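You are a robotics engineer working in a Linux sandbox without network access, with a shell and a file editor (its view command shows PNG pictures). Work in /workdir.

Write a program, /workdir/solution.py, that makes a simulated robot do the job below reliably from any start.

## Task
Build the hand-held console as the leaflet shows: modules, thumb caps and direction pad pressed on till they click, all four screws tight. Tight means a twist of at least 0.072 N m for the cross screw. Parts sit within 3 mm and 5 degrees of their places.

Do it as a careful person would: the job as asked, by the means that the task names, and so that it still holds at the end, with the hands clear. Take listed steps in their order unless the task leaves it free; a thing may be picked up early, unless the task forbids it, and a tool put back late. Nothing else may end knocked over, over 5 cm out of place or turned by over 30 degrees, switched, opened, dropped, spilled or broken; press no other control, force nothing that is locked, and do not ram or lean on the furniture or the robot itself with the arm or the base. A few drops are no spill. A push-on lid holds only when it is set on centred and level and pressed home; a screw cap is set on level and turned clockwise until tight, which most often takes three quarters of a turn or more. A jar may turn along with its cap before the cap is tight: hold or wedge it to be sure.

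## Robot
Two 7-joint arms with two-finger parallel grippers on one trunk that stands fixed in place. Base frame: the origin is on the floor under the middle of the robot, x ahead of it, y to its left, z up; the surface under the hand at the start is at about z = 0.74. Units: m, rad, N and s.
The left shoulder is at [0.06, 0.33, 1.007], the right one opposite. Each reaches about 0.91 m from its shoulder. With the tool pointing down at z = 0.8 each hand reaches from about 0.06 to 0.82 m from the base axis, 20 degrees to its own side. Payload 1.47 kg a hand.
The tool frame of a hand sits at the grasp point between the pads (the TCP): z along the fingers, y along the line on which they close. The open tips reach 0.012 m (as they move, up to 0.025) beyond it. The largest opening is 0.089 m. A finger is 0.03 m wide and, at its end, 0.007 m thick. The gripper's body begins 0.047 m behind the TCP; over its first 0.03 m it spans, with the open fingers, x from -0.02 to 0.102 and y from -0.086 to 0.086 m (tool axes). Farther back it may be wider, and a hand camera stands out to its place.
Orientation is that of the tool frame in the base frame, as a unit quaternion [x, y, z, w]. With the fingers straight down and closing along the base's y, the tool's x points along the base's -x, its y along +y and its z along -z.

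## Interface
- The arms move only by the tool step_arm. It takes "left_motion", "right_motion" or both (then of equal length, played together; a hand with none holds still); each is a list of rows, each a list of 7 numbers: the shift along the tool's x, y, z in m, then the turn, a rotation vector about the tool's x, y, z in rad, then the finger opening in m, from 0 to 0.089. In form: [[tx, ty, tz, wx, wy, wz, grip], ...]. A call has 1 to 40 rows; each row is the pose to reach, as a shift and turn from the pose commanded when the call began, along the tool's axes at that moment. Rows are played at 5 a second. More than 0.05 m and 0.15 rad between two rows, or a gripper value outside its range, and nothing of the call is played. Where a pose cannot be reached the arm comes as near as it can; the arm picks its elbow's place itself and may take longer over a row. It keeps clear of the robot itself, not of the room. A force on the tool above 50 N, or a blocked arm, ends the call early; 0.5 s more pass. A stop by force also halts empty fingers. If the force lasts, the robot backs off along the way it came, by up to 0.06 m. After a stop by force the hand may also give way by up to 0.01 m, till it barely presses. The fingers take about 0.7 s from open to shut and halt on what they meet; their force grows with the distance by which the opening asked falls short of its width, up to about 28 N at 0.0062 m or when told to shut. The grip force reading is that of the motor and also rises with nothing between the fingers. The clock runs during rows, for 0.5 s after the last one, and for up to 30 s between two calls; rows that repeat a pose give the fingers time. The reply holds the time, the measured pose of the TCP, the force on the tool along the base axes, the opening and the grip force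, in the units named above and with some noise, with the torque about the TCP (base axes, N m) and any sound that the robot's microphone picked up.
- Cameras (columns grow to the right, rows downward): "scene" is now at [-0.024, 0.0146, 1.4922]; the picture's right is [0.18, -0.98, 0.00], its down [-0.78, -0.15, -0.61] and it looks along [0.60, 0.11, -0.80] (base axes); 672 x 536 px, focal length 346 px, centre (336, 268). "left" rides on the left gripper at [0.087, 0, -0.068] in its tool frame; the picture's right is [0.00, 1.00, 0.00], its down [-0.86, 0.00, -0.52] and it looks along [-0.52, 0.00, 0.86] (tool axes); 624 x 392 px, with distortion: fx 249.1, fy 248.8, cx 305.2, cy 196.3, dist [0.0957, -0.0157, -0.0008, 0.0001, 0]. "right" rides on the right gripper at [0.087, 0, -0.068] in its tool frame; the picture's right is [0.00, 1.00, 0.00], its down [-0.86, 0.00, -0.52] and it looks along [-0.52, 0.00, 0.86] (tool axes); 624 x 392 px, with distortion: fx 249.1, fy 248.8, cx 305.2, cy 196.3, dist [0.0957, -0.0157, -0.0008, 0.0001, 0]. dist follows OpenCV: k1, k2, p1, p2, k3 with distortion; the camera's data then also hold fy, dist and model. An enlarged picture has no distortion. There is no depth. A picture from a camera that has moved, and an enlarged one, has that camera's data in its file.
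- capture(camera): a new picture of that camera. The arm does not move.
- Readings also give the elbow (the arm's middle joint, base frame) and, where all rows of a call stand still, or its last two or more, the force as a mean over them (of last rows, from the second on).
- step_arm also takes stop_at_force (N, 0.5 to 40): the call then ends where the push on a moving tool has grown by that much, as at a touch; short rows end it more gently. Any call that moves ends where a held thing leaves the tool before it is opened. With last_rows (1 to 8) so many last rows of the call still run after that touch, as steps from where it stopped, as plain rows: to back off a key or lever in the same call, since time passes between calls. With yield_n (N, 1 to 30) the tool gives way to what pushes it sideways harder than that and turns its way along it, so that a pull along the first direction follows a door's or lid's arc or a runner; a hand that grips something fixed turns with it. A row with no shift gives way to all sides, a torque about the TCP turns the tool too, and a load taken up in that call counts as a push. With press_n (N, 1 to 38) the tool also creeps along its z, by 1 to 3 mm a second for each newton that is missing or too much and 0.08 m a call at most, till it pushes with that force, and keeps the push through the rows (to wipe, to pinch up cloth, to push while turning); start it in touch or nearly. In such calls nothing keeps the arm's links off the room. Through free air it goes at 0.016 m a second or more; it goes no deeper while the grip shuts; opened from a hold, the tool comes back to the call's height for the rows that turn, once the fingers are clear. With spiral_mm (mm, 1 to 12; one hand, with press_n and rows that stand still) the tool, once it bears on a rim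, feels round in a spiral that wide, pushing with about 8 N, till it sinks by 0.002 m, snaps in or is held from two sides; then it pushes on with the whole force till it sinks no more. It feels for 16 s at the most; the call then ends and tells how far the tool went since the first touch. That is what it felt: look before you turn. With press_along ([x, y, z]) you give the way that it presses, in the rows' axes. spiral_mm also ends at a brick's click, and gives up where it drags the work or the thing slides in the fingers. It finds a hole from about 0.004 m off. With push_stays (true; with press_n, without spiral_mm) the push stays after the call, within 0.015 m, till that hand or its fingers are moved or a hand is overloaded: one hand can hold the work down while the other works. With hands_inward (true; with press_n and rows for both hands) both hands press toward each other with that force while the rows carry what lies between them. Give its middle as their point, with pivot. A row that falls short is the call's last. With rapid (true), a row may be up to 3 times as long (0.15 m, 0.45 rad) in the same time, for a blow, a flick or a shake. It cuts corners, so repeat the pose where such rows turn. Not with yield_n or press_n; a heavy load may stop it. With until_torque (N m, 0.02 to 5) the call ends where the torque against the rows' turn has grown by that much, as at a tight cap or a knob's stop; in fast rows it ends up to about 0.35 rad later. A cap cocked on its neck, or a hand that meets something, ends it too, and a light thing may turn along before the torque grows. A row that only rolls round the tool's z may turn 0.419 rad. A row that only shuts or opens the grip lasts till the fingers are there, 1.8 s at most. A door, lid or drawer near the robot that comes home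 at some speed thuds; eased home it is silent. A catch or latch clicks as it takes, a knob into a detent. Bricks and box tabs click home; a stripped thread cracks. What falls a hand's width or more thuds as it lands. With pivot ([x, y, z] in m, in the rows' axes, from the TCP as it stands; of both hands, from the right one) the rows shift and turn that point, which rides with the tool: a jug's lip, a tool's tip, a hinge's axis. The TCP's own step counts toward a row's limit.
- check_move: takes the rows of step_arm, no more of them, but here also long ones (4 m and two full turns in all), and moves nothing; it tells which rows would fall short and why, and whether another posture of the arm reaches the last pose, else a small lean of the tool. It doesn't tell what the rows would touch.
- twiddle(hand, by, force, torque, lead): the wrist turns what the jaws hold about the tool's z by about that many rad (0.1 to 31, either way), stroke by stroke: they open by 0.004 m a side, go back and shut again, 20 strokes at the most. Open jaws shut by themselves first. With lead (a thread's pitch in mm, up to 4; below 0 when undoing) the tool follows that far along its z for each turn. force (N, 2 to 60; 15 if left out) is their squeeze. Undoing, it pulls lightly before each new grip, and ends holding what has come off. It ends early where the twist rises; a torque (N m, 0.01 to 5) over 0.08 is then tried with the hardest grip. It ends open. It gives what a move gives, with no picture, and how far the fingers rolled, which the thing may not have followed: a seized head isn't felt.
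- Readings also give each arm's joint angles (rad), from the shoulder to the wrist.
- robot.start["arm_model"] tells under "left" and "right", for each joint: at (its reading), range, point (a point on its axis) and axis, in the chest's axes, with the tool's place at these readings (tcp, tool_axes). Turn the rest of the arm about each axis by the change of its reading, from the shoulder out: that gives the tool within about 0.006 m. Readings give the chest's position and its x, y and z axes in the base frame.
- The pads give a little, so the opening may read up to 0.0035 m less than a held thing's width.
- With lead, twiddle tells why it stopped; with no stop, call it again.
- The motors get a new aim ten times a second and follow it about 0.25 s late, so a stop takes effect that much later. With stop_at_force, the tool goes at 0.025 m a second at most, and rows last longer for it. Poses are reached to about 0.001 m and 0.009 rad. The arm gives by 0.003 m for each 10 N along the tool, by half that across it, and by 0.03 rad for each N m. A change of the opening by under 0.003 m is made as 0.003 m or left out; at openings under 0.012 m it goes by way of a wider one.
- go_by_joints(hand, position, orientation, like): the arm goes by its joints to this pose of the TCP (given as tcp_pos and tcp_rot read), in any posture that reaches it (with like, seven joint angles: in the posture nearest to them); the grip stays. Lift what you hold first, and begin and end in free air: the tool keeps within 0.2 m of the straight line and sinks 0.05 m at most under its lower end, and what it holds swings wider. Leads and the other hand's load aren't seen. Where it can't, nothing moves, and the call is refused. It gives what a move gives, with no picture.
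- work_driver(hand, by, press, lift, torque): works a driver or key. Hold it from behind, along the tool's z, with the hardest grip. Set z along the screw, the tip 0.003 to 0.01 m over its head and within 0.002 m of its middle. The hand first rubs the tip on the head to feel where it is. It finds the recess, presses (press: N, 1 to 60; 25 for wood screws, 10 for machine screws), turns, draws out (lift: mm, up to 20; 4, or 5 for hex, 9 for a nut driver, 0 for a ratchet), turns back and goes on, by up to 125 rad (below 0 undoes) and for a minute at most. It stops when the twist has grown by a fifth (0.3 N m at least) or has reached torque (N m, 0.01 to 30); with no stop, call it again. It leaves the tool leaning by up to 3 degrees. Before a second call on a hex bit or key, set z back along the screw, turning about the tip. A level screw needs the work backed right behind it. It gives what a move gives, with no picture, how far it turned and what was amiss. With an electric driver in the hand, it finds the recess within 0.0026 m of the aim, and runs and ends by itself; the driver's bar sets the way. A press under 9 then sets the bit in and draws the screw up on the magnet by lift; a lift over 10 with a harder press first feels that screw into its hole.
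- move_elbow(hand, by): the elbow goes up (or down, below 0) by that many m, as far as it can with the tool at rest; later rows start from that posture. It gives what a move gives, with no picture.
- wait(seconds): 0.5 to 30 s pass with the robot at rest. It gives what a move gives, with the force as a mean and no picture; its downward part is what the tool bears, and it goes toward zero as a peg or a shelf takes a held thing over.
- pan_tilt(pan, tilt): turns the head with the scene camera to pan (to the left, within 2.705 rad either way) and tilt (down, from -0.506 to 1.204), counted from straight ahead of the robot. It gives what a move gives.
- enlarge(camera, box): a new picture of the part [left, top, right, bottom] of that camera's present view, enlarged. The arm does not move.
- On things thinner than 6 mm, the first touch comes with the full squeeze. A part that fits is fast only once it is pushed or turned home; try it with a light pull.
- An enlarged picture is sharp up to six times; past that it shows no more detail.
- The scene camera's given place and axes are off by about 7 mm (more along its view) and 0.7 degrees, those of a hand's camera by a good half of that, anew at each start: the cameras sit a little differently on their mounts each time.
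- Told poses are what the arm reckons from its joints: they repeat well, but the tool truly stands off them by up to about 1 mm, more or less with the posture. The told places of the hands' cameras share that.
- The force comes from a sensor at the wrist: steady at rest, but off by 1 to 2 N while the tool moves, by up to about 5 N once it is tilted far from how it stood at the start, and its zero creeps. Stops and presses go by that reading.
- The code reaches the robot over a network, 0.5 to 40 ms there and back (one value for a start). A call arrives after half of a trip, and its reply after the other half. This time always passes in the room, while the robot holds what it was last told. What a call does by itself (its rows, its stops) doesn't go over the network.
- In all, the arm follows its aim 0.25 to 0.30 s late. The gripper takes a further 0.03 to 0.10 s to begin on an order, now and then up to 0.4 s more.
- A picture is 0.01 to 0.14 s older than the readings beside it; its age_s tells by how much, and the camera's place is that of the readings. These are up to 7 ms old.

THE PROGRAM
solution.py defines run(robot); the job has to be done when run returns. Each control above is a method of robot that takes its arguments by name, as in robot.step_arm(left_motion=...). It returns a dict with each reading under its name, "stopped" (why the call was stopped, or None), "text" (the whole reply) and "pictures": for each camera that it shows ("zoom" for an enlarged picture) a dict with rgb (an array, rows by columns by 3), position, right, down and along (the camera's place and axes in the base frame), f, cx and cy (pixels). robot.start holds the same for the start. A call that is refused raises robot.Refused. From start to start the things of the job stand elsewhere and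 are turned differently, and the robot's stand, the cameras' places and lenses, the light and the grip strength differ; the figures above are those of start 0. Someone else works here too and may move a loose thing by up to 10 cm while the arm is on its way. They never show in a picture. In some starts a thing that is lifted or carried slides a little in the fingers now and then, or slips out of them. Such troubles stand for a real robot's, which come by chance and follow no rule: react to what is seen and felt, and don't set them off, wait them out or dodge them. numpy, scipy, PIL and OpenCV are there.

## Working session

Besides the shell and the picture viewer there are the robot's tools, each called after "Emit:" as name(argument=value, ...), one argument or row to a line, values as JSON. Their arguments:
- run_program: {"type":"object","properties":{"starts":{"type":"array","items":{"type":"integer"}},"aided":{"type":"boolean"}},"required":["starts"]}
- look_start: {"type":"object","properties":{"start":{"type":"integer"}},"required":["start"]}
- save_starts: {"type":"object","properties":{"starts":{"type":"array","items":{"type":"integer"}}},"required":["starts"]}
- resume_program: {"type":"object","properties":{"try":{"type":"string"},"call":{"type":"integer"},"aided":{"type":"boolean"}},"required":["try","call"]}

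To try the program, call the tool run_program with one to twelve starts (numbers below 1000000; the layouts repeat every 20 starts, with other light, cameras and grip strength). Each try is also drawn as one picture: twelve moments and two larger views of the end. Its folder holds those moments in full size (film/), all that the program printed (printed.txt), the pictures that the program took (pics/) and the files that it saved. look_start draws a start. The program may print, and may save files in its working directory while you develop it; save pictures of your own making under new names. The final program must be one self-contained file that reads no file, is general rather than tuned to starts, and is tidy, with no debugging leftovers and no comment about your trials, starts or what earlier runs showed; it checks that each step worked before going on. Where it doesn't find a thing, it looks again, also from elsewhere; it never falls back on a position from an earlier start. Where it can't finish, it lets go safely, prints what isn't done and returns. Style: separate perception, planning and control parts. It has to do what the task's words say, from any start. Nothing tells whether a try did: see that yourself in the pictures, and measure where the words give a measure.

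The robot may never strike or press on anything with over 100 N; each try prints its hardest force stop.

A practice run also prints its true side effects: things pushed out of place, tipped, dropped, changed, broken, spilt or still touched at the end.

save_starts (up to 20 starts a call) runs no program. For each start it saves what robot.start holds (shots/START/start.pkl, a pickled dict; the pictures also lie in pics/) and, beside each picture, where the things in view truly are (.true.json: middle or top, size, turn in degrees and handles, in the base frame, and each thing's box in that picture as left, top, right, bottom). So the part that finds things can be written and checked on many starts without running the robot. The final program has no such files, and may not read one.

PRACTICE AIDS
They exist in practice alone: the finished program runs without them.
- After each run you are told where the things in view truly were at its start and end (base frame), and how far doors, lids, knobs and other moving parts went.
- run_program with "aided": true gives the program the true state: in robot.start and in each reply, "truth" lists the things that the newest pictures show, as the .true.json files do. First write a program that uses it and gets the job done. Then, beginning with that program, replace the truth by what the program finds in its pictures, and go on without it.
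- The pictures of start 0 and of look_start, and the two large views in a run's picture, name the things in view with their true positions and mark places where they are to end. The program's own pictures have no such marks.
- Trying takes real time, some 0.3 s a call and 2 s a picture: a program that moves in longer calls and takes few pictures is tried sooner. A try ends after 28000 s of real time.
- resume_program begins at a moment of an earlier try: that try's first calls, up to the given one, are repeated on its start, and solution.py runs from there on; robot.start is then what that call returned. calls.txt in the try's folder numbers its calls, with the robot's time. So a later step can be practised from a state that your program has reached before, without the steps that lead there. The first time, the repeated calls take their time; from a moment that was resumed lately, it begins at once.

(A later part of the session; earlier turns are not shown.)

Emit:
run_program(
  starts=[148,149,150,151,152,153,154,155,156,157,158,159],
)

```text
start 148: the program ran to its end; ended at 2227 s after 1548 calls; force stops 0; side effects: none; picture: runs/079_start148/film.png
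truly, at the start (base frame, m): beige back shell middle [0.566, 0.117, 0.76], turned 97.0 degrees; silver flat battery middle [0.388, -0.272, 0.745], turned 86.0 degrees; green main board middle [0.699, 0.09, 0.77], turned -100.0 degrees; black screen middle [0.697, 0.279, 0.757], turned -69.0 degrees; teal front shell middle [0.538, 0.416, 0.754], turned 68.0 degrees; round speaker middle [0.4, 0.16, 0.744], turned 9.0 degrees; round speaker middle [0.523, -0.262, 0.744], turned 115.0 degrees; blue processor module middle [0.599, -0.247, 0.747], turned -32.0 degrees; red amplifier module middle [0.434, -0.05, 0.747], turned 50.0 degrees; black thumb cap middle [0.516, -0.081, 0.748], turned -112.0 degrees; black thumb cap middle [0.582, -0.374, 0.748], turned 127.0 degrees; orange direction pad middle [0.517, -0.133, 0.747], turned 131.0 degrees; cross screw middle [0.707, -0.33, 0.744], turned 129.0 degrees; cross screw middle [0.423, -0.174, 0.744], turned -19.0 degrees; cross screw middle [0.607, -0.106, 0.744], turned 37.0 degrees; cross screw middle [0.499, -0.035, 0.744], turned -74.0 degrees
truly, at the end (base frame, m): beige back shell middle [0.328, -0.032, 0.76], turned 86.0 degrees; silver flat battery middle [0.32, -0.031, 0.748], turned 86.0 degrees; green main board middle [0.324, -0.032, 0.769], turned 86.0 degrees; black screen middle [0.324, -0.032, 0.774], turned 86.0 degrees; teal front shell middle [0.328, -0.032, 0.769], turned 86.0 degrees; round speaker middle [0.363, 0.024, 0.747], turned 34.0 degrees; round speaker middle [0.356, -0.092, 0.747], turned 114.0 degrees; blue processor module middle [0.322, -0.056, 0.763], turned 86.0 degrees; red amplifier module middle [0.326, 0.001, 0.763], turned 87.0 degrees; black thumb cap middle [0.299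, -0.116, 0.785], turned -116.0 degrees; black thumb cap middle [0.311, 0.055, 0.785], turned -176.0 degrees; orange direction pad middle [0.334, -0.119, 0.782], turned 176.0 degrees; cross screw middle [0.275, -0.139, 0.781], turned -13.0 degrees; cross screw middle [0.381, 0.075, 0.781], turned 106.0 degrees; cross screw middle [0.29, 0.081, 0.781], turned 150.0 degrees; cross screw middle [0.366, -0.145, 0.781], turned 153.0 degrees
setback: the front shell slipped out of the fingers
setback: the screw slipped out of the fingers
setback: the direction pad slipped out of the fingers
The console is built.

start 149: the program ran to its end; ended at 487 s after 415 calls; force stops 0; side effects: none; picture: runs/079_start149/film.png
truly, at the start (base frame, m): beige back shell middle [0.451, 0.111, 0.76], turned -23.0 degrees; silver flat battery middle [0.651, -0.087, 0.745], turned 92.0 degrees; green main board middle [0.735, 0.077, 0.77], turned -71.0 degrees; black screen middle [0.728, 0.27, 0.757], turned -94.0 degrees; teal front shell middle [0.492, 0.353, 0.754], turned 180.0 degrees; round speaker middle [0.426, -0.328, 0.744], turned -137.0 degrees; round speaker middle [0.5, -0.131, 0.744], turned 86.0 degrees; blue processor module middle [0.463, -0.07, 0.747], turned 173.0 degrees; red amplifier module middle [0.728, -0.403, 0.747], turned -92.0 degrees; black thumb cap middle [0.589, -0.208, 0.748], turned 178.0 degrees; black thumb cap middle [0.646, -0.181, 0.748], turned 65.0 degrees; orange direction pad middle [0.604, -0.279, 0.747], turned -61.0 degrees; cross screw middle [0.819, -0.349, 0.744], turned 17.0 degrees; cross screw middle [0.529, -0.044, 0.744], turned 71.0 degrees; cross screw middle [0.585, -0.353, 0.744], turned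 -91.0 degrees; cross screw middle [0.388, -0.134, 0.744], turned -83.0 degrees
truly, at the end (base frame, m): beige back shell middle [0.451, 0.111, 0.76], turned -23.0 degrees; silver flat battery middle [0.651, -0.087, 0.745], turned 92.0 degrees; green main board middle [0.735, 0.077, 0.77], turned -71.0 degrees; black screen middle [0.728, 0.27, 0.757], turned -94.0 degrees; teal front shell middle [0.492, 0.353, 0.754], turned 180.0 degrees; round speaker middle [0.428, -0.329, 0.744], turned -139.0 degrees; round speaker middle [0.5, -0.131, 0.744], turned 86.0 degrees; blue processor module middle [0.463, -0.07, 0.747], turned 173.0 degrees; red amplifier module middle [0.728, -0.403, 0.747], turned -92.0 degrees; black thumb cap middle [0.589, -0.208, 0.748], turned 178.0 degrees; black thumb cap middle [0.646, -0.181, 0.748], turned 65.0 degrees; orange direction pad middle [0.604, -0.279, 0.747], turned -61.0 degrees; cross screw middle [0.819, -0.349, 0.744], turned 17.0 degrees; cross screw middle [0.529, -0.044, 0.744], turned 71.0 degrees; cross screw middle [0.585, -0.353, 0.744], turned -91.0 degrees; cross screw middle [0.388, -0.134, 0.744], turned -83.0 degrees
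setback: the fingers did not close on the speaker
setback: the fingers did not close on the speaker
setback: the fingers did not close on the speaker
setback: the fingers did not close on the speaker
setback: the fingers did not close on the speaker
setback: the fingers did not close on the speaker
setback: the fingers did not close on the speaker
setback: the fingers did not close on the speaker
setback: the fingers did not close on the speaker
setback: the fingers did not close on the speaker
setback: the fingers did not close on the speaker
setback: the fingers did not close on the speaker
Not done: fit the speaker; fit the speaker; fit the battery; fit the main board; fit the amplifier module; fit the processor module; fit the screen; fit the front shell; fit the screw; fit the screw; fit the screw; fit the screw; tighten a screw; tighten a screw; tighten a screw; tighten a screw; put the screwdriver back; fit the direction pad; fit the thumb cap; fit the thumb cap

start 150: the program ran to its end; ended at 1914 s after 1433 calls; force stops 0; side effects: none; picture: runs/079_start150/film.png
truly, at the start (base frame, m): beige back shell middle [0.564, 0.065, 0.76], turned -90.0 degrees; silver flat battery middle [0.431, -0.026, 0.745], turned 174.0 degrees; green main board middle [0.416, 0.12, 0.756], turned -76.0 degrees; black screen middle [0.685, 0.266, 0.757], turned -67.0 degrees; teal front shell middle [0.696, 0.426, 0.754], turned 13.0 degrees; round speaker middle [0.445, -0.104, 0.744], turned 93.0 degrees; round speaker middle [0.377, -0.228, 0.744], turned -121.0 degrees; blue processor module middle [0.535, -0.247, 0.747], turned 151.0 degrees; red amplifier module middle [0.527, -0.407, 0.747], turned -136.0 degrees; black thumb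 cap middle [0.401, -0.333, 0.748], turned -8.0 degrees; black thumb cap middle [0.444, -0.367, 0.748], turned -108.0 degrees; orange direction pad middle [0.515, -0.128, 0.747], turned -39.0 degrees; cross screw middle [0.651, 0.007, 0.744], turned -11.0 degrees; cross screw middle [0.353, -0.125, 0.744], turned -72.0 degrees; cross screw middle [0.635, -0.22, 0.744], turned -107.0 degrees; cross screw middle [0.591, -0.112, 0.744], turned -23.0 degrees
truly, at the end (base frame, m): beige back shell middle [0.559, 0.062, 0.76], turned -89.0 degrees; silver flat battery middle [0.567, 0.062, 0.748], turned -90.0 degrees; green main board middle [0.563, 0.062, 0.769], turned -90.0 degrees; black screen middle [0.563, 0.062, 0.774], turned 91.0 degrees; teal front shell middle [0.559, 0.062, 0.769], turned -89.0 degrees; round speaker middle [0.529, 0.004, 0.747], turned 63.0 degrees; round speaker middle [0.527, 0.12, 0.747], turned -62.0 degrees; blue processor module middle [0.563, 0.086, 0.763], turned -90.0 degrees; black thumb cap middle [0.582, -0.024, 0.785], turned 22.0 degrees; black thumb cap middle [0.581, 0.148, 0.785], turned -77.0 degrees; orange direction pad middle [0.546, 0.148, 0.782], turned -90.0 degrees; cross screw middle [0.604, 0.173, 0.781], turned -60.0 degrees; cross screw middle [0.606, -0.048, 0.781], turned 52.0 degrees; cross screw middle [0.515, -0.049, 0.781], turned 74.0 degrees; cross screw middle [0.512, 0.172, 0.781], turned -53.0 degrees; processor chip middle [0.524, 0.665, 0.749], turned -90.0 degrees
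setback: the amplifier module slipped out of the fingers
setback: the screen slipped out of the fingers
The console is built.

start 151: the program ran to its end; ended at 2291 s after 1612 calls; force stops 0; side effects: none; picture: runs/079_start151/film.png
truly, at the start (base frame, m): beige back shell middle [0.581, 0.092, 0.76], turned -87.0 degrees; silver flat battery middle [0.44, -0.088, 0.745], turned -115.0 degrees; green main board middle [0.699, 0.065, 0.77], turned -90.0 degrees; black screen middle [0.716, 0.298, 0.757], turned -100.0 degrees; teal front shell middle [0.539, 0.328, 0.754], turned -174.0 degrees; round speaker middle [0.417, 0.104, 0.744], turned 39.0 degrees; round speaker middle [0.379, -0.318, 0.744], turned -157.0 degrees; blue processor module middle [0.584, -0.125, 0.747], turned -87.0 degrees; red amplifier module middle [0.651, -0.255, 0.747], turned 57.0 degrees; black thumb cap middle [0.47, -0.256, 0.748], turned -45.0 degrees; black thumb cap middle [0.527, -0.184, 0.748], turned 108.0 degrees; orange direction pad middle [0.516, -0.124, 0.747], turned -44.0 degrees; cross screw middle [0.575, -0.241, 0.744], turned -78.0 degrees; cross screw middle [0.739, -0.059, 0.744], turned 111.0 degrees; cross screw middle [0.543, -0.059, 0.744], turned -167.0 degrees; cross screw middle [0.425, -0.251, 0.744], turned 127.0 degrees
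truly, at the end (base frame, m): beige back shell middle [0.304, -0.019, 0.76], turned -88.0 degrees; silver flat battery middle [0.312, -0.019, 0.748], turned -88.0 degrees; green main board middle [0.308, -0.02, 0.769], turned -88.0 degrees; black screen middle [0.307, -0.019, 0.774], turned 92.0 degrees; teal front shell middle [0.304, -0.019, 0.769], turned -88.0 degrees; round speaker middle [0.274, -0.079, 0.747], turned 71.0 degrees; blue processor module middle [0.307, 0.004, 0.763], turned -88.0 degrees; red amplifier module middle [0.309, -0.053, 0.763], turned -88.0 degrees; black thumb cap middle [0.329, -0.105, 0.785], turned 2.0 degrees; black thumb cap middle [0.324, 0.067, 0.785], turned 110.0 degrees; orange direction pad middle [0.289, 0.066, 0.782], turned 2.0 degrees; cross screw middle [0.262, -0.131, 0.781], turned 96.0 degrees; cross screw middle [0.346, 0.093, 0.781], turned -156.0 degrees; cross screw middle [0.353, -0.128, 0.781], turned 127.0 degrees; cross screw middle [0.255, 0.09, 0.781], turned 143.0 degrees; processor chip middle [0.524, 0.665, 0.749], turned -90.0 degrees
setback: the back shell slipped out of the fingers
setback: the amplifier module slipped out of the fingers
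setback: the hand met something on its way down
setback: the screw slipped out of the fingers
setback: the screw slipped out of the fingers
setback: the screw is not driven home
The console is built.

start 152: the program ran to its end; ended at 1979 s after 1355 calls; force stops 0; side effects: none; picture: runs/079_start152/film.png
truly, at the start (base frame, m): beige back shell middle [0.571, 0.073, 0.76], turned -82.0 degrees; silver flat battery middle [0.514, -0.232, 0.745], turned 73.0 degrees; green main board middle [0.714, 0.068, 0.77], turned 91.0 degrees; black screen middle [0.69, 0.293, 0.757], turned -59.0 degrees; teal front shell middle [0.541, 0.357, 0.754], turned -81.0 degrees; round speaker middle [0.35, -0.155, 0.744], turned -148.0 degrees; round speaker middle [0.784, -0.256, 0.744], turned -60.0 degrees; blue processor module middle [0.361, 0.006, 0.747], turned -95.0 degrees; red amplifier module middle [0.616, -0.264, 0.747], turned -103.0 degrees; black thumb cap middle [0.465, 0.166, 0.748], turned -72.0 degrees; black thumb cap middle [0.603, -0.129, 0.748], turned -71.0 degrees; orange direction pad middle [0.381, -0.245, 0.747], turned 142.0 degrees; cross screw middle [0.439, -0.368, 0.744], turned -100.0 degrees; cross screw middle [0.551, -0.117, 0.744], turned -85.0 degrees; cross screw middle [0.473, -0.04, 0.744], turned -140.0 degrees; cross screw middle [0.432, -0.037, 0.744], turned 152.0 degrees
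truly, at the end (base frame, m): beige back shell middle [0.419, 0.097, 0.76], turned -33.0 degrees; silver flat battery middle [0.424, 0.104, 0.748], turned -32.0 degrees; green main board middle [0.421, 0.101, 0.769], turned -33.0 degrees; black screen middle [0.421, 0.101, 0.774], turned 148.0 degrees; teal front shell middle [0.419, 0.097, 0.769], turned -32.0 degrees; round speaker middle [0.451, 0.04, 0.747], turned -118.0 degrees; round speaker middle [0.353, 0.102, 0.747], turned 88.0 degrees; blue processor module middle [0.401, 0.114, 0.763], turned -32.0 degrees; red amplifier module middle [0.449, 0.083, 0.763], turned -33.0 degrees; black thumb cap middle [0.504, 0.071, 0.785], turned -134.0 degrees; black thumb cap middle [0.359, 0.163, 0.785], turned -43.0 degrees; orange direction pad middle [0.34, 0.134, 0.782], turned 147.0 degrees; cross screw middle [0.537, 0.076, 0.781], turned 68.0 degrees; cross screw middle [0.35, 0.195, 0.781], turned 153.0 degrees; cross screw middle [0.488, -0.001, 0.781], turned 80.0 degrees; processor chip middle [0.524, 0.665, 0.749], turned -90.0 degrees
setback: the screw is not driven home
The console is built.

start 153: the program ran to its end; ended at 1860 s after 1300 calls; force stops 0; side effects: none; picture: runs/079_start153/film.png
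truly, at the start (base frame, m): beige back shell middle [0.614, 0.165, 0.76], turned -90.0 degrees; silver flat battery middle [0.536, -0.179, 0.745], turned -34.0 degrees; green main board middle [0.75, 0.169, 0.77], turned 79.0 degrees; black screen middle [0.707, 0.435, 0.757], turned -91.0 degrees; teal front shell middle [0.5, 0.457, 0.754], turned -108.0 degrees; round speaker middle [0.484, 0.128, 0.744], turned -74.0 degrees; round speaker middle [0.48, 0.075, 0.744], turned -75.0 degrees; blue processor module middle [0.535, -0.038, 0.747], turned 59.0 degrees; red amplifier module middle [0.449, -0.102, 0.747], turned 110.0 degrees; black thumb cap middle [0.644, -0.022, 0.748], turned 33.0 degrees; black thumb cap middle [0.601, -0.117, 0.748], turned 19.0 degrees; orange direction pad middle [0.441, -0.218, 0.747], turned -169.0 degrees; cross screw middle [0.424, 0.106, 0.744], turned 108.0 degrees; cross screw middle [0.71, -0.194, 0.744], turned -3.0 degrees; cross screw middle [0.594, -0.242, 0.744], turned 24.0 degrees; cross screw middle [0.554, -0.104, 0.744], turned -143.0 degrees
truly, at the end (base frame, m): beige back shell middle [0.337, -0.078, 0.76], turned -91.0 degrees; silver flat battery middle [0.345, -0.078, 0.748], turned -91.0 degrees; green main board middle [0.34, -0.078, 0.769], turned -91.0 degrees; black screen middle [0.34, -0.078, 0.774], turned 89.0 degrees; teal front shell middle [0.337, -0.078, 0.769], turned -91.0 degrees; round speaker middle [0.307, -0.019, 0.747], turned -43.0 degrees; round speaker middle [0.305, -0.135, 0.747], turned -47.0 degrees; blue processor module middle [0.341, -0.054, 0.763], turned -91.0 degrees; red amplifier module middle [0.34, -0.111, 0.763], turned -91.0 degrees; black thumb cap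 middle [0.358, -0.164, 0.785], turned 32.0 degrees; black thumb cap middle [0.361, 0.008, 0.785], turned 18.0 degrees; orange direction pad middle [0.326, 0.008, 0.782], turned -91.0 degrees; cross screw middle [0.38, -0.189, 0.781], turned 170.0 degrees; cross screw middle [0.294, 0.034, 0.781], turned 126.0 degrees; cross screw middle [0.289, -0.187, 0.781], turned 95.0 degrees; cross screw middle [0.385, 0.032, 0.781], turned 93.0 degrees
The console is built.

start 154: the program ran to its end; ended at 2912 s after 1789 calls; force stops 0; side effects: none; picture: runs/079_start154/film.png
truly, at the start (base frame, m): beige back shell middle [0.564, 0.065, 0.76], turned -90.0 degrees; silver flat battery middle [0.33, -0.285, 0.745], turned 75.0 degrees; green main board middle [0.703, 0.05, 0.77], turned -84.0 degrees; black screen middle [0.725, 0.267, 0.757], turned -91.0 degrees; teal front shell middle [0.402, 0.365, 0.754], turned 15.0 degrees; round speaker middle [0.454, -0.007, 0.744], turned 115.0 degrees; round speaker middle [0.552, -0.1, 0.744], turned 144.0 degrees; blue processor module middle [0.529, -0.168, 0.747], turned 7.0 degrees; red amplifier module middle [0.523, -0.295, 0.747], turned 67.0 degrees; black thumb cap middle [0.343, -0.135, 0.748], turned -112.0 degrees; black thumb cap middle [0.645, -0.362, 0.748], turned -81.0 degrees; orange direction pad middle [0.564, -0.225, 0.747], turned 166.0 degrees; cross screw middle [0.477, -0.301, 0.744], turned -145.0 degrees; cross screw middle [0.671, 0.206, 0.744], turned 73.0 degrees; cross screw middle [0.65, -0.291, 0.744], turned 177.0 degrees; cross screw middle [0.634, -0.218, 0.744], turned 127.0 degrees
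truly, at the end (base frame, m): beige back shell middle [0.319, -0.019, 0.76], turned -95.0 degrees; silver flat battery middle [0.327, -0.019, 0.748], turned -95.0 degrees; green main board middle [0.323, -0.019, 0.769], turned -95.0 degrees; black screen middle [0.323, -0.02, 0.774], turned -95.0 degrees; teal front shell middle [0.319, -0.019, 0.769], turned -95.0 degrees; round speaker middle [0.284, -0.074, 0.747], turned 81.0 degrees; round speaker middle [0.293, 0.042, 0.747], turned 140.0 degrees; blue processor module middle [0.325, 0.004, 0.764], turned -94.0 degrees; red amplifier module middle [0.32, -0.052, 0.763], turned -95.0 degrees; black thumb cap middle [0.335, -0.107, 0.785], turned -34.0 degrees; black thumb cap middle [0.349, 0.065, 0.785], turned -55.0 degrees; orange direction pad middle [0.314, 0.068, 0.782], turned -95.0 degrees; cross screw middle [0.283, 0.095, 0.781], turned 91.0 degrees; cross screw middle [0.374, 0.088, 0.781], turned 91.0 degrees; cross screw middle [0.356, -0.133, 0.781], turned 94.0 degrees; processor chip middle [0.524, 0.665, 0.749], turned -90.0 degrees
setback: the screwdriver slipped out of the fingers
setback: the screwdriver slipped out of the fingers
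setback: no screwdriver is to be seen
setback: the direction pad slipped out of the fingers
The console is built.

start 155: the program ran to its end; ended at 1757 s after 1227 calls; force stops 0; side effects: none; picture: runs/079_start155/film.png
truly, at the start (base frame, m): beige back shell middle [0.475, 0.231, 0.76], turned 178.0 degrees; silver flat battery middle [0.371, 0.11, 0.745], turned 81.0 degrees; green main board middle [0.699, 0.104, 0.768], turned -105.0 degrees; black screen middle [0.713, 0.302, 0.757], turned -98.0 degrees; teal front shell middle [0.423, 0.401, 0.754], turned -174.0 degrees; round speaker middle [0.533, -0.19, 0.744], turned -77.0 degrees; round speaker middle [0.555, -0.299, 0.744], turned -127.0 degrees; blue processor module middle [0.483, 0.042, 0.747], turned -164.0 degrees; red amplifier module middle [0.591, -0.135, 0.747], turned -66.0 degrees; black thumb cap middle [0.531, -0.028, 0.748], turned -175.0 degrees; black thumb cap middle [0.476, -0.245, 0.748], turned 46.0 degrees; orange direction pad middle [0.644, -0.231, 0.747], turned -19.0 degrees; cross screw middle [0.523, -0.088, 0.744], turned -89.0 degrees; cross screw middle [0.561, 0.032, 0.744], turned 47.0 degrees; cross screw middle [0.386, -0.306, 0.744], turned -83.0 degrees; cross screw middle [0.348, -0.27, 0.744], turned -88.0 degrees
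truly, at the end (base frame, m): beige back shell middle [0.372, -0.099, 0.76], turned 127.0 degrees; green main board middle [0.369, -0.101, 0.769], turned 127.0 degrees; black screen middle [0.369, -0.102, 0.774], turned 127.0 degrees; teal front shell middle [0.372, -0.099, 0.769], turned 127.0 degrees; blue processor module middle [0.383, -0.12, 0.763], turned 127.0 degrees; red amplifier module middle [0.349, -0.075, 0.763], turned 128.0 degrees; black thumb cap middle [0.302, -0.044, 0.785], turned -153.0 degrees; black thumb cap middle [0.406, -0.181, 0.785], turned 68.0 degrees; orange direction pad middle [0.434, -0.16, 0.782], turned 37.0 degrees; cross screw middle [0.403, -0.214, 0.781], turned -75.0 degrees; cross screw middle [0.269, -0.038, 0.781], turned -154.0 degrees; cross screw middle [0.475, -0.159, 0.781], turned 68.0 degrees; processor chip middle [0.524, 0.715, 0.749], turned -90.0 degrees; black memory chip middle [0.524, 0.63, 0.745], turned 0.0 degrees; panel trestle middle [0.514, -0.787, 0.755], turned -90.0 degrees
The console is built.

start 156: the program ran to its end; ended at 2388 s after 1721 calls; force stops 0; side effects: none; picture: runs/079_start156/film.png
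truly, at the start (base frame, m): beige back shell middle [0.628, -0.042, 0.76], turned -93.0 degrees; silver flat battery middle [0.432, -0.038, 0.745], turned 98.0 degrees; green main board middle [0.753, -0.006, 0.77], turned -87.0 degrees; black screen middle [0.744, 0.199, 0.757], turned -100.0 degrees; teal front shell middle [0.568, 0.262, 0.754], turned -134.0 degrees; round speaker middle [0.567, -0.204, 0.744], turned 133.0 degrees; round speaker middle [0.637, -0.358, 0.744], turned 18.0 degrees; blue processor module middle [0.545, -0.372, 0.747], turned 79.0 degrees; red amplifier module middle [0.379, -0.359, 0.747], turned 84.0 degrees; black thumb cap middle [0.47, -0.345, 0.748], turned -98.0 degrees; black thumb cap middle [0.422, -0.102, 0.748], turned 131.0 degrees; orange direction pad middle [0.514, -0.086, 0.747], turned -51.0 degrees; cross screw middle [0.631, -0.203, 0.744], turned -170.0 degrees; cross screw middle [0.542, -0.01, 0.744], turned -120.0 degrees; cross screw middle [0.562, -0.282, 0.744], turned 21.0 degrees; cross screw middle [0.766, -0.432, 0.744], turned -170.0 degrees
truly, at the end (base frame, m): beige back shell middle [0.434, 0.099, 0.76], turned -44.0 degrees; silver flat battery middle [0.439, 0.105, 0.748], turned -44.0 degrees; green main board middle [0.437, 0.102, 0.769], turned -44.0 degrees; black screen middle [0.437, 0.102, 0.774], turned -44.0 degrees; teal front shell middle [0.434, 0.099, 0.769], turned -44.0 degrees; round speaker middle [0.455, 0.037, 0.747], turned 167.0 degrees; round speaker middle [0.371, 0.117, 0.747], turned 64.0 degrees; blue processor module middle [0.42, 0.118, 0.763], turned -44.0 degrees; black thumb cap middle [0.512, 0.056, 0.785], turned -55.0 degrees; black thumb cap middle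 [0.388, 0.175, 0.785], turned 163.0 degrees; orange direction pad middle [0.364, 0.15, 0.782], turned -43.0 degrees; cross screw middle [0.483, -0.01, 0.781], turned 64.0 degrees; cross screw middle [0.386, 0.209, 0.781], turned -15.0 degrees; cross screw middle [0.323, 0.143, 0.781], turned 54.0 degrees; cross screw middle [0.546, 0.056, 0.781], turned 72.0 degrees
setback: the looks at the back shell do not agree
setback: the battery slipped out of the fingers
setback: the main board slipped out of the fingers
setback: the main board is no longer where it was
setback: the processor module slipped out of the fingers
setback: the processor module slipped out of the fingers
setback: the front shell slipped out of the fingers
The console is built.

start 157: the program ran to its end; ended at 1916 s after 1308 calls; force stops 0; side effects: none; picture: runs/079_start157/film.png
truly, at the start (base frame, m): beige back shell middle [0.576, 0.028, 0.76], turned -88.0 degrees; silver flat battery middle [0.683, 0.043, 0.745], turned 179.0 degrees; green main board middle [0.753, -0.008, 0.77], turned 83.0 degrees; black screen middle [0.718, 0.22, 0.757], turned -88.0 degrees; teal front shell middle [0.59, 0.326, 0.754], turned -96.0 degrees; round speaker middle [0.637, -0.134, 0.744], turned 33.0 degrees; round speaker middle [0.441, -0.159, 0.744], turned -63.0 degrees; blue processor module middle [0.636, -0.331, 0.747], turned -13.0 degrees; red amplifier module middle [0.412, -0.292, 0.747], turned 70.0 degrees; black thumb cap middle [0.657, -0.199, 0.748], turned -20.0 degrees; black thumb cap middle [0.703, -0.306, 0.748], turned -118.0 degrees; orange direction pad middle [0.575, -0.278, 0.747], turned -170.0 degrees; cross screw middle [0.511,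 -0.189, 0.744], turned -27.0 degrees; cross screw middle [0.572, -0.236, 0.744], turned 119.0 degrees; cross screw middle [0.482, -0.28, 0.744], turned -167.0 degrees; cross screw middle [0.447, -0.109, 0.744], turned 155.0 degrees
truly, at the end (base frame, m): beige back shell middle [0.358, 0.038, 0.76], turned -87.0 degrees; silver flat battery middle [0.366, 0.039, 0.748], turned -87.0 degrees; green main board middle [0.361, 0.038, 0.769], turned -87.0 degrees; black screen middle [0.361, 0.038, 0.774], turned -87.0 degrees; teal front shell middle [0.358, 0.038, 0.769], turned -87.0 degrees; round speaker middle [0.323, 0.094, 0.747], turned 6.0 degrees; round speaker middle [0.329, -0.022, 0.747], turned -89.0 degrees; blue processor module middle [0.36, 0.062, 0.763], turned -87.0 degrees; red amplifier module middle [0.363, 0.005, 0.763], turned -87.0 degrees; black thumb cap middle [0.376, 0.125, 0.785], turned 13.0 degrees; black thumb cap middle [0.384, -0.047, 0.785], turned -70.0 degrees; orange direction pad middle [0.341, 0.123, 0.782], turned -87.0 degrees; cross screw middle [0.306, 0.146, 0.781], turned -179.0 degrees; cross screw middle [0.397, 0.151, 0.781], turned 87.0 degrees; cross screw middle [0.409, -0.07, 0.781], turned 114.0 degrees; cross screw middle [0.318, -0.075, 0.781], turned 134.0 degrees
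The console is built.

start 158: the program ran to its end; ended at 1481 s after 1305 calls; force stops 0; side effects: none; picture: runs/079_start158/film.png
truly, at the start (base frame, m): beige back shell middle [0.678, 0.112, 0.76], turned -90.0 degrees; silver flat battery middle [0.549, 0.217, 0.745], turned 98.0 degrees; green main board middle [0.809, 0.086, 0.771], turned 84.0 degrees; black screen middle [0.743, 0.317, 0.757], turned -95.0 degrees; teal front shell middle [0.511, 0.415, 0.754], turned 74.0 degrees; round speaker middle [0.602, -0.07, 0.744], turned 71.0 degrees; round speaker middle [0.513, 0.073, 0.744], turned -116.0 degrees; blue processor module middle [0.642, -0.225, 0.747], turned -67.0 degrees; red amplifier module middle [0.511, -0.372, 0.747], turned 172.0 degrees; black thumb cap middle [0.747, -0.183, 0.748], turned -94.0 degrees; black thumb cap middle [0.669, -0.324, 0.748], turned 164.0 degrees; orange direction pad middle [0.543, 0.008, 0.747], turned -177.0 degrees; cross screw middle [0.589, 0.156, 0.744], turned 152.0 degrees; cross screw middle [0.684, -0.163, 0.744], turned -89.0 degrees; cross screw middle [0.62, -0.137, 0.744], turned -156.0 degrees; cross screw middle [0.64, -0.063, 0.744], turned 162.0 degrees
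truly, at the end (base frame, m): beige back shell middle [0.41, -0.081, 0.76], turned -91.0 degrees; silver flat battery middle [0.418, -0.081, 0.748], turned -91.0 degrees; green main board middle [0.414, -0.081, 0.769], turned -91.0 degrees; black screen middle [0.496, 0.019, 0.743], turned 89.0 degrees; teal front shell middle [0.511, 0.415, 0.754], turned 74.0 degrees; round speaker middle [0.377, -0.138, 0.747], turned 177.0 degrees; round speaker middle [0.38, -0.022, 0.747], turned 35.0 degrees; blue processor module middle [0.415, -0.057, 0.763], turned -92.0 degrees; red amplifier module middle [0.413, -0.114, 0.763], turned -92.0 degrees; black thumb cap middle [0.747, -0.183, 0.748], turned -94.0 degrees; black thumb cap middle [0.669, -0.324, 0.748], turned 164.0 degrees; orange direction pad middle [0.543, 0.008, 0.747], turned -177.0 degrees; cross screw middle [0.589, 0.155, 0.744], turned -172.0 degrees; cross screw middle [0.684, -0.163, 0.744], turned -89.0 degrees; cross screw middle [0.62, -0.137, 0.744], turned -156.0 degrees; cross screw middle [0.64, -0.063, 0.744], turned 162.0 degrees
setback: the speaker slipped out of the fingers
setback: the speaker slipped out of the fingers
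setback: the fingers did not close on the screen
setback: the fingers did not close on the screen
setback: the fingers did not close on the screen
setback: the screen slipped out of the fingers
setback: the screen slipped out of the fingers
setback: the hand met something on its way down
setback: the hand met something on its way down
setback: the hand met something on its way down
setback: the hand met something on its way down
setback: the hand met something on its way down
setback: the hand met something on its way down
setback: the hand met something on its way down
Not done: fit the screen; fit the front shell; fit the screw; fit the screw; fit the screw; fit the screw; tighten a screw; tighten a screw; tighten a screw; tighten a screw; put the screwdriver back; fit the direction pad; fit the thumb cap; fit the thumb cap

start 159: the program ran to its end; ended at 1718 s after 1222 calls; force stops 0; side effects: none; picture: runs/079_start159/film.png
truly, at the start (base frame, m): beige back shell middle [0.56, 0.169, 0.76], turned -24.0 degrees; silver flat battery middle [0.673, -0.207, 0.745], turned -129.0 degrees; green main board middle [0.749, 0.176, 0.77], turned -93.0 degrees; black screen middle [0.742, 0.361, 0.757], turned -85.0 degrees; teal front shell middle [0.544, 0.416, 0.754], turned 59.0 degrees; round speaker middle [0.555, -0.053, 0.744], turned -139.0 degrees; round speaker middle [0.645, -0.074, 0.744], turned 114.0 degrees; blue processor module middle [0.493, 0.026, 0.747], turned 51.0 degrees; red amplifier module middle [0.604, -0.149, 0.747], turned 171.0 degrees; black thumb cap middle [0.555, -0.003, 0.748], turned 67.0 degrees; black thumb cap middle [0.684, -0.14, 0.748], turned -49.0 degrees; orange direction pad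 middle [0.68, -0.293, 0.747], turned -98.0 degrees; cross screw middle [0.51, -0.104, 0.744], turned 78.0 degrees; cross screw middle [0.443, -0.153, 0.744], turned -163.0 degrees; cross screw middle [0.664, 0.049, 0.744], turned 62.0 degrees; cross screw middle [0.65, -0.014, 0.744], turned 33.0 degrees
truly, at the end (base frame, m): beige back shell middle [0.368, 0.002, 0.76], turned -85.0 degrees; silver flat battery middle [0.376, 0.003, 0.748], turned -85.0 degrees; green main board middle [0.372, 0.002, 0.769], turned -85.0 degrees; black screen middle [0.372, 0.002, 0.774], turned -85.0 degrees; teal front shell middle [0.368, 0.002, 0.769], turned -85.0 degrees; round speaker middle [0.343, -0.059, 0.747], turned -164.0 degrees; round speaker middle [0.332, 0.057, 0.747], turned 91.0 degrees; blue processor module middle [0.37, 0.026, 0.763], turned -85.0 degrees; red amplifier module middle [0.375, -0.031, 0.763], turned -85.0 degrees; black thumb cap middle [0.383, 0.089, 0.785], turned 72.0 degrees; black thumb cap middle [0.399, -0.082, 0.785], turned -44.0 degrees; orange direction pad middle [0.348, 0.086, 0.782], turned 6.0 degrees; cross screw middle [0.333, -0.112, 0.781], turned 84.0 degrees; cross screw middle [0.313, 0.108, 0.781], turned 177.0 degrees; cross screw middle [0.404, 0.116, 0.781], turned 83.0 degrees; cross screw middle [0.424, -0.104, 0.781], turned 160.0 degrees
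The console is built.
```

```bash
cd /workdir; ls runs/079_start149; head -c 1500 runs/079_start149/calls.txt; echo; sed -n 125,165p runs/079_start149/calls.txt | cut -c1-260
```

```text
calls.txt
film
film.png
pics
printed.txt
solution.py
1 2.3 s go_by_joints
2 4.5 s go_by_joints
3 5.4 s step_arm
4 8.2 s go_by_joints
5 10.5 s go_by_joints
6 11.4 s step_arm
7 12.5 s pan_tilt
8 12.5 s capture
9 12.6 s enlarge
10 12.6 s enlarge
11 12.6 s enlarge
12 12.7 s enlarge
13 12.7 s enlarge
14 12.7 s enlarge
15 12.7 s enlarge
16 12.8 s enlarge
17 18.3 s go_by_joints
18 20.1 s go_by_joints
19 21.0 s step_arm
20 21.0 s enlarge
21 21.0 s enlarge
22 25.8 s enlarge
23 25.8 s enlarge
24 27.1 s step_arm
25 29.8 s go_by_joints
26 30.7 s step_arm
27 30.7 s enlarge
28 30.7 s enlarge
29 32.9 s go_by_joints
30 33.8 s step_arm
31 33.8 s enlarge
32 33.9 s enlarge
33 36.7 s go_by_joints
34 37.6 s step_arm
35 37.6 s enlarge
36 37.6 s enlarge
37 40.2 s go_by_joints
38 41.6 s go_by_joints
39 42.5 s step_arm
40 42.5 s enlarge
41 42.5 s enlarge
42 47.5 s go_by_joints
43 48.5 s step_arm
44 48.5 s enlarge
45 48.5 s enlarge
46 51.8 s go_by_joints
47 52.8 s step_arm
48 52.8 s enlarge
49 52.8 s enlarge
50 55.7 s go_by_joints
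51 56.8 s go_by_joints
52 57.8 s step_arm
53 57.8 s enlarge
54 57.8 s enlarge
55 62.6 s go_by_joints
56 64.0 s go_by_joints
57 65.7 s go_by_joints
58 67.2 s go_by_joints
59 68.9 s step_arm
60 69.9 s step_arm
61 71.4 s go_by_joints
62 72.9 s go_by_joints
63 75.2 s go_by_joints
64 77.3 s go_by_joints
65 79.0 s step_arm
66 79.0 s enlarge
67 79.1 s enlarge
68 81.3 s go_by_joints
69 82.2 s step_arm
70 82.3 s enlarge
71 82.3 s enlarge
72 82.3 s enlarge
73 85.1 s go_by_joints
74 86.1 s step_arm
75 86.1 s enlarge
76 86.1 s enlarge
77 
125 141.1 s step_arm
126 142.4 s step_arm
127 145.0 s go_by_joints
128 146.3 s step_arm
129 146.3 s enlarge
130 146.4 s enlarge
131 149.2 s go_by_joints
132 151.4 s go_by_joints
133 152.3 s step_arm
134 152.3 s enlarge
135 152.3 s enlarge
136 152.5 s enlarge
137 154.7 s go_by_joints
138 156.1 s step_arm
139 156.1 s enlarge
140 156.9 s step_arm
141 157.8 s step_arm
142 160.2 s step_arm
143 160.2 s enlarge
144 161.2 s step_arm
145 164.0 s step_arm
146 166.4 s step_arm
147 167.5 s step_arm
148 169.1 s step_arm
149 170.4 s step_arm
150 173.2 s go_by_joints
151 175.3 s step_arm
152 175.3 s enlarge
153 175.3 s enlarge
154 177.4 s go_by_joints
155 179.5 s go_by_joints
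156 180.5 s step_arm
157 180.5 s enlarge
158 180.5 s enlarge
159 180.6 s enlarge
160 185.5 s go_by_joints
161 187.3 s step_arm
162 187.3 s enlarge
163 188.1 s step_arm
164 189.0 s step_arm
165 191.4 s step_arm
```

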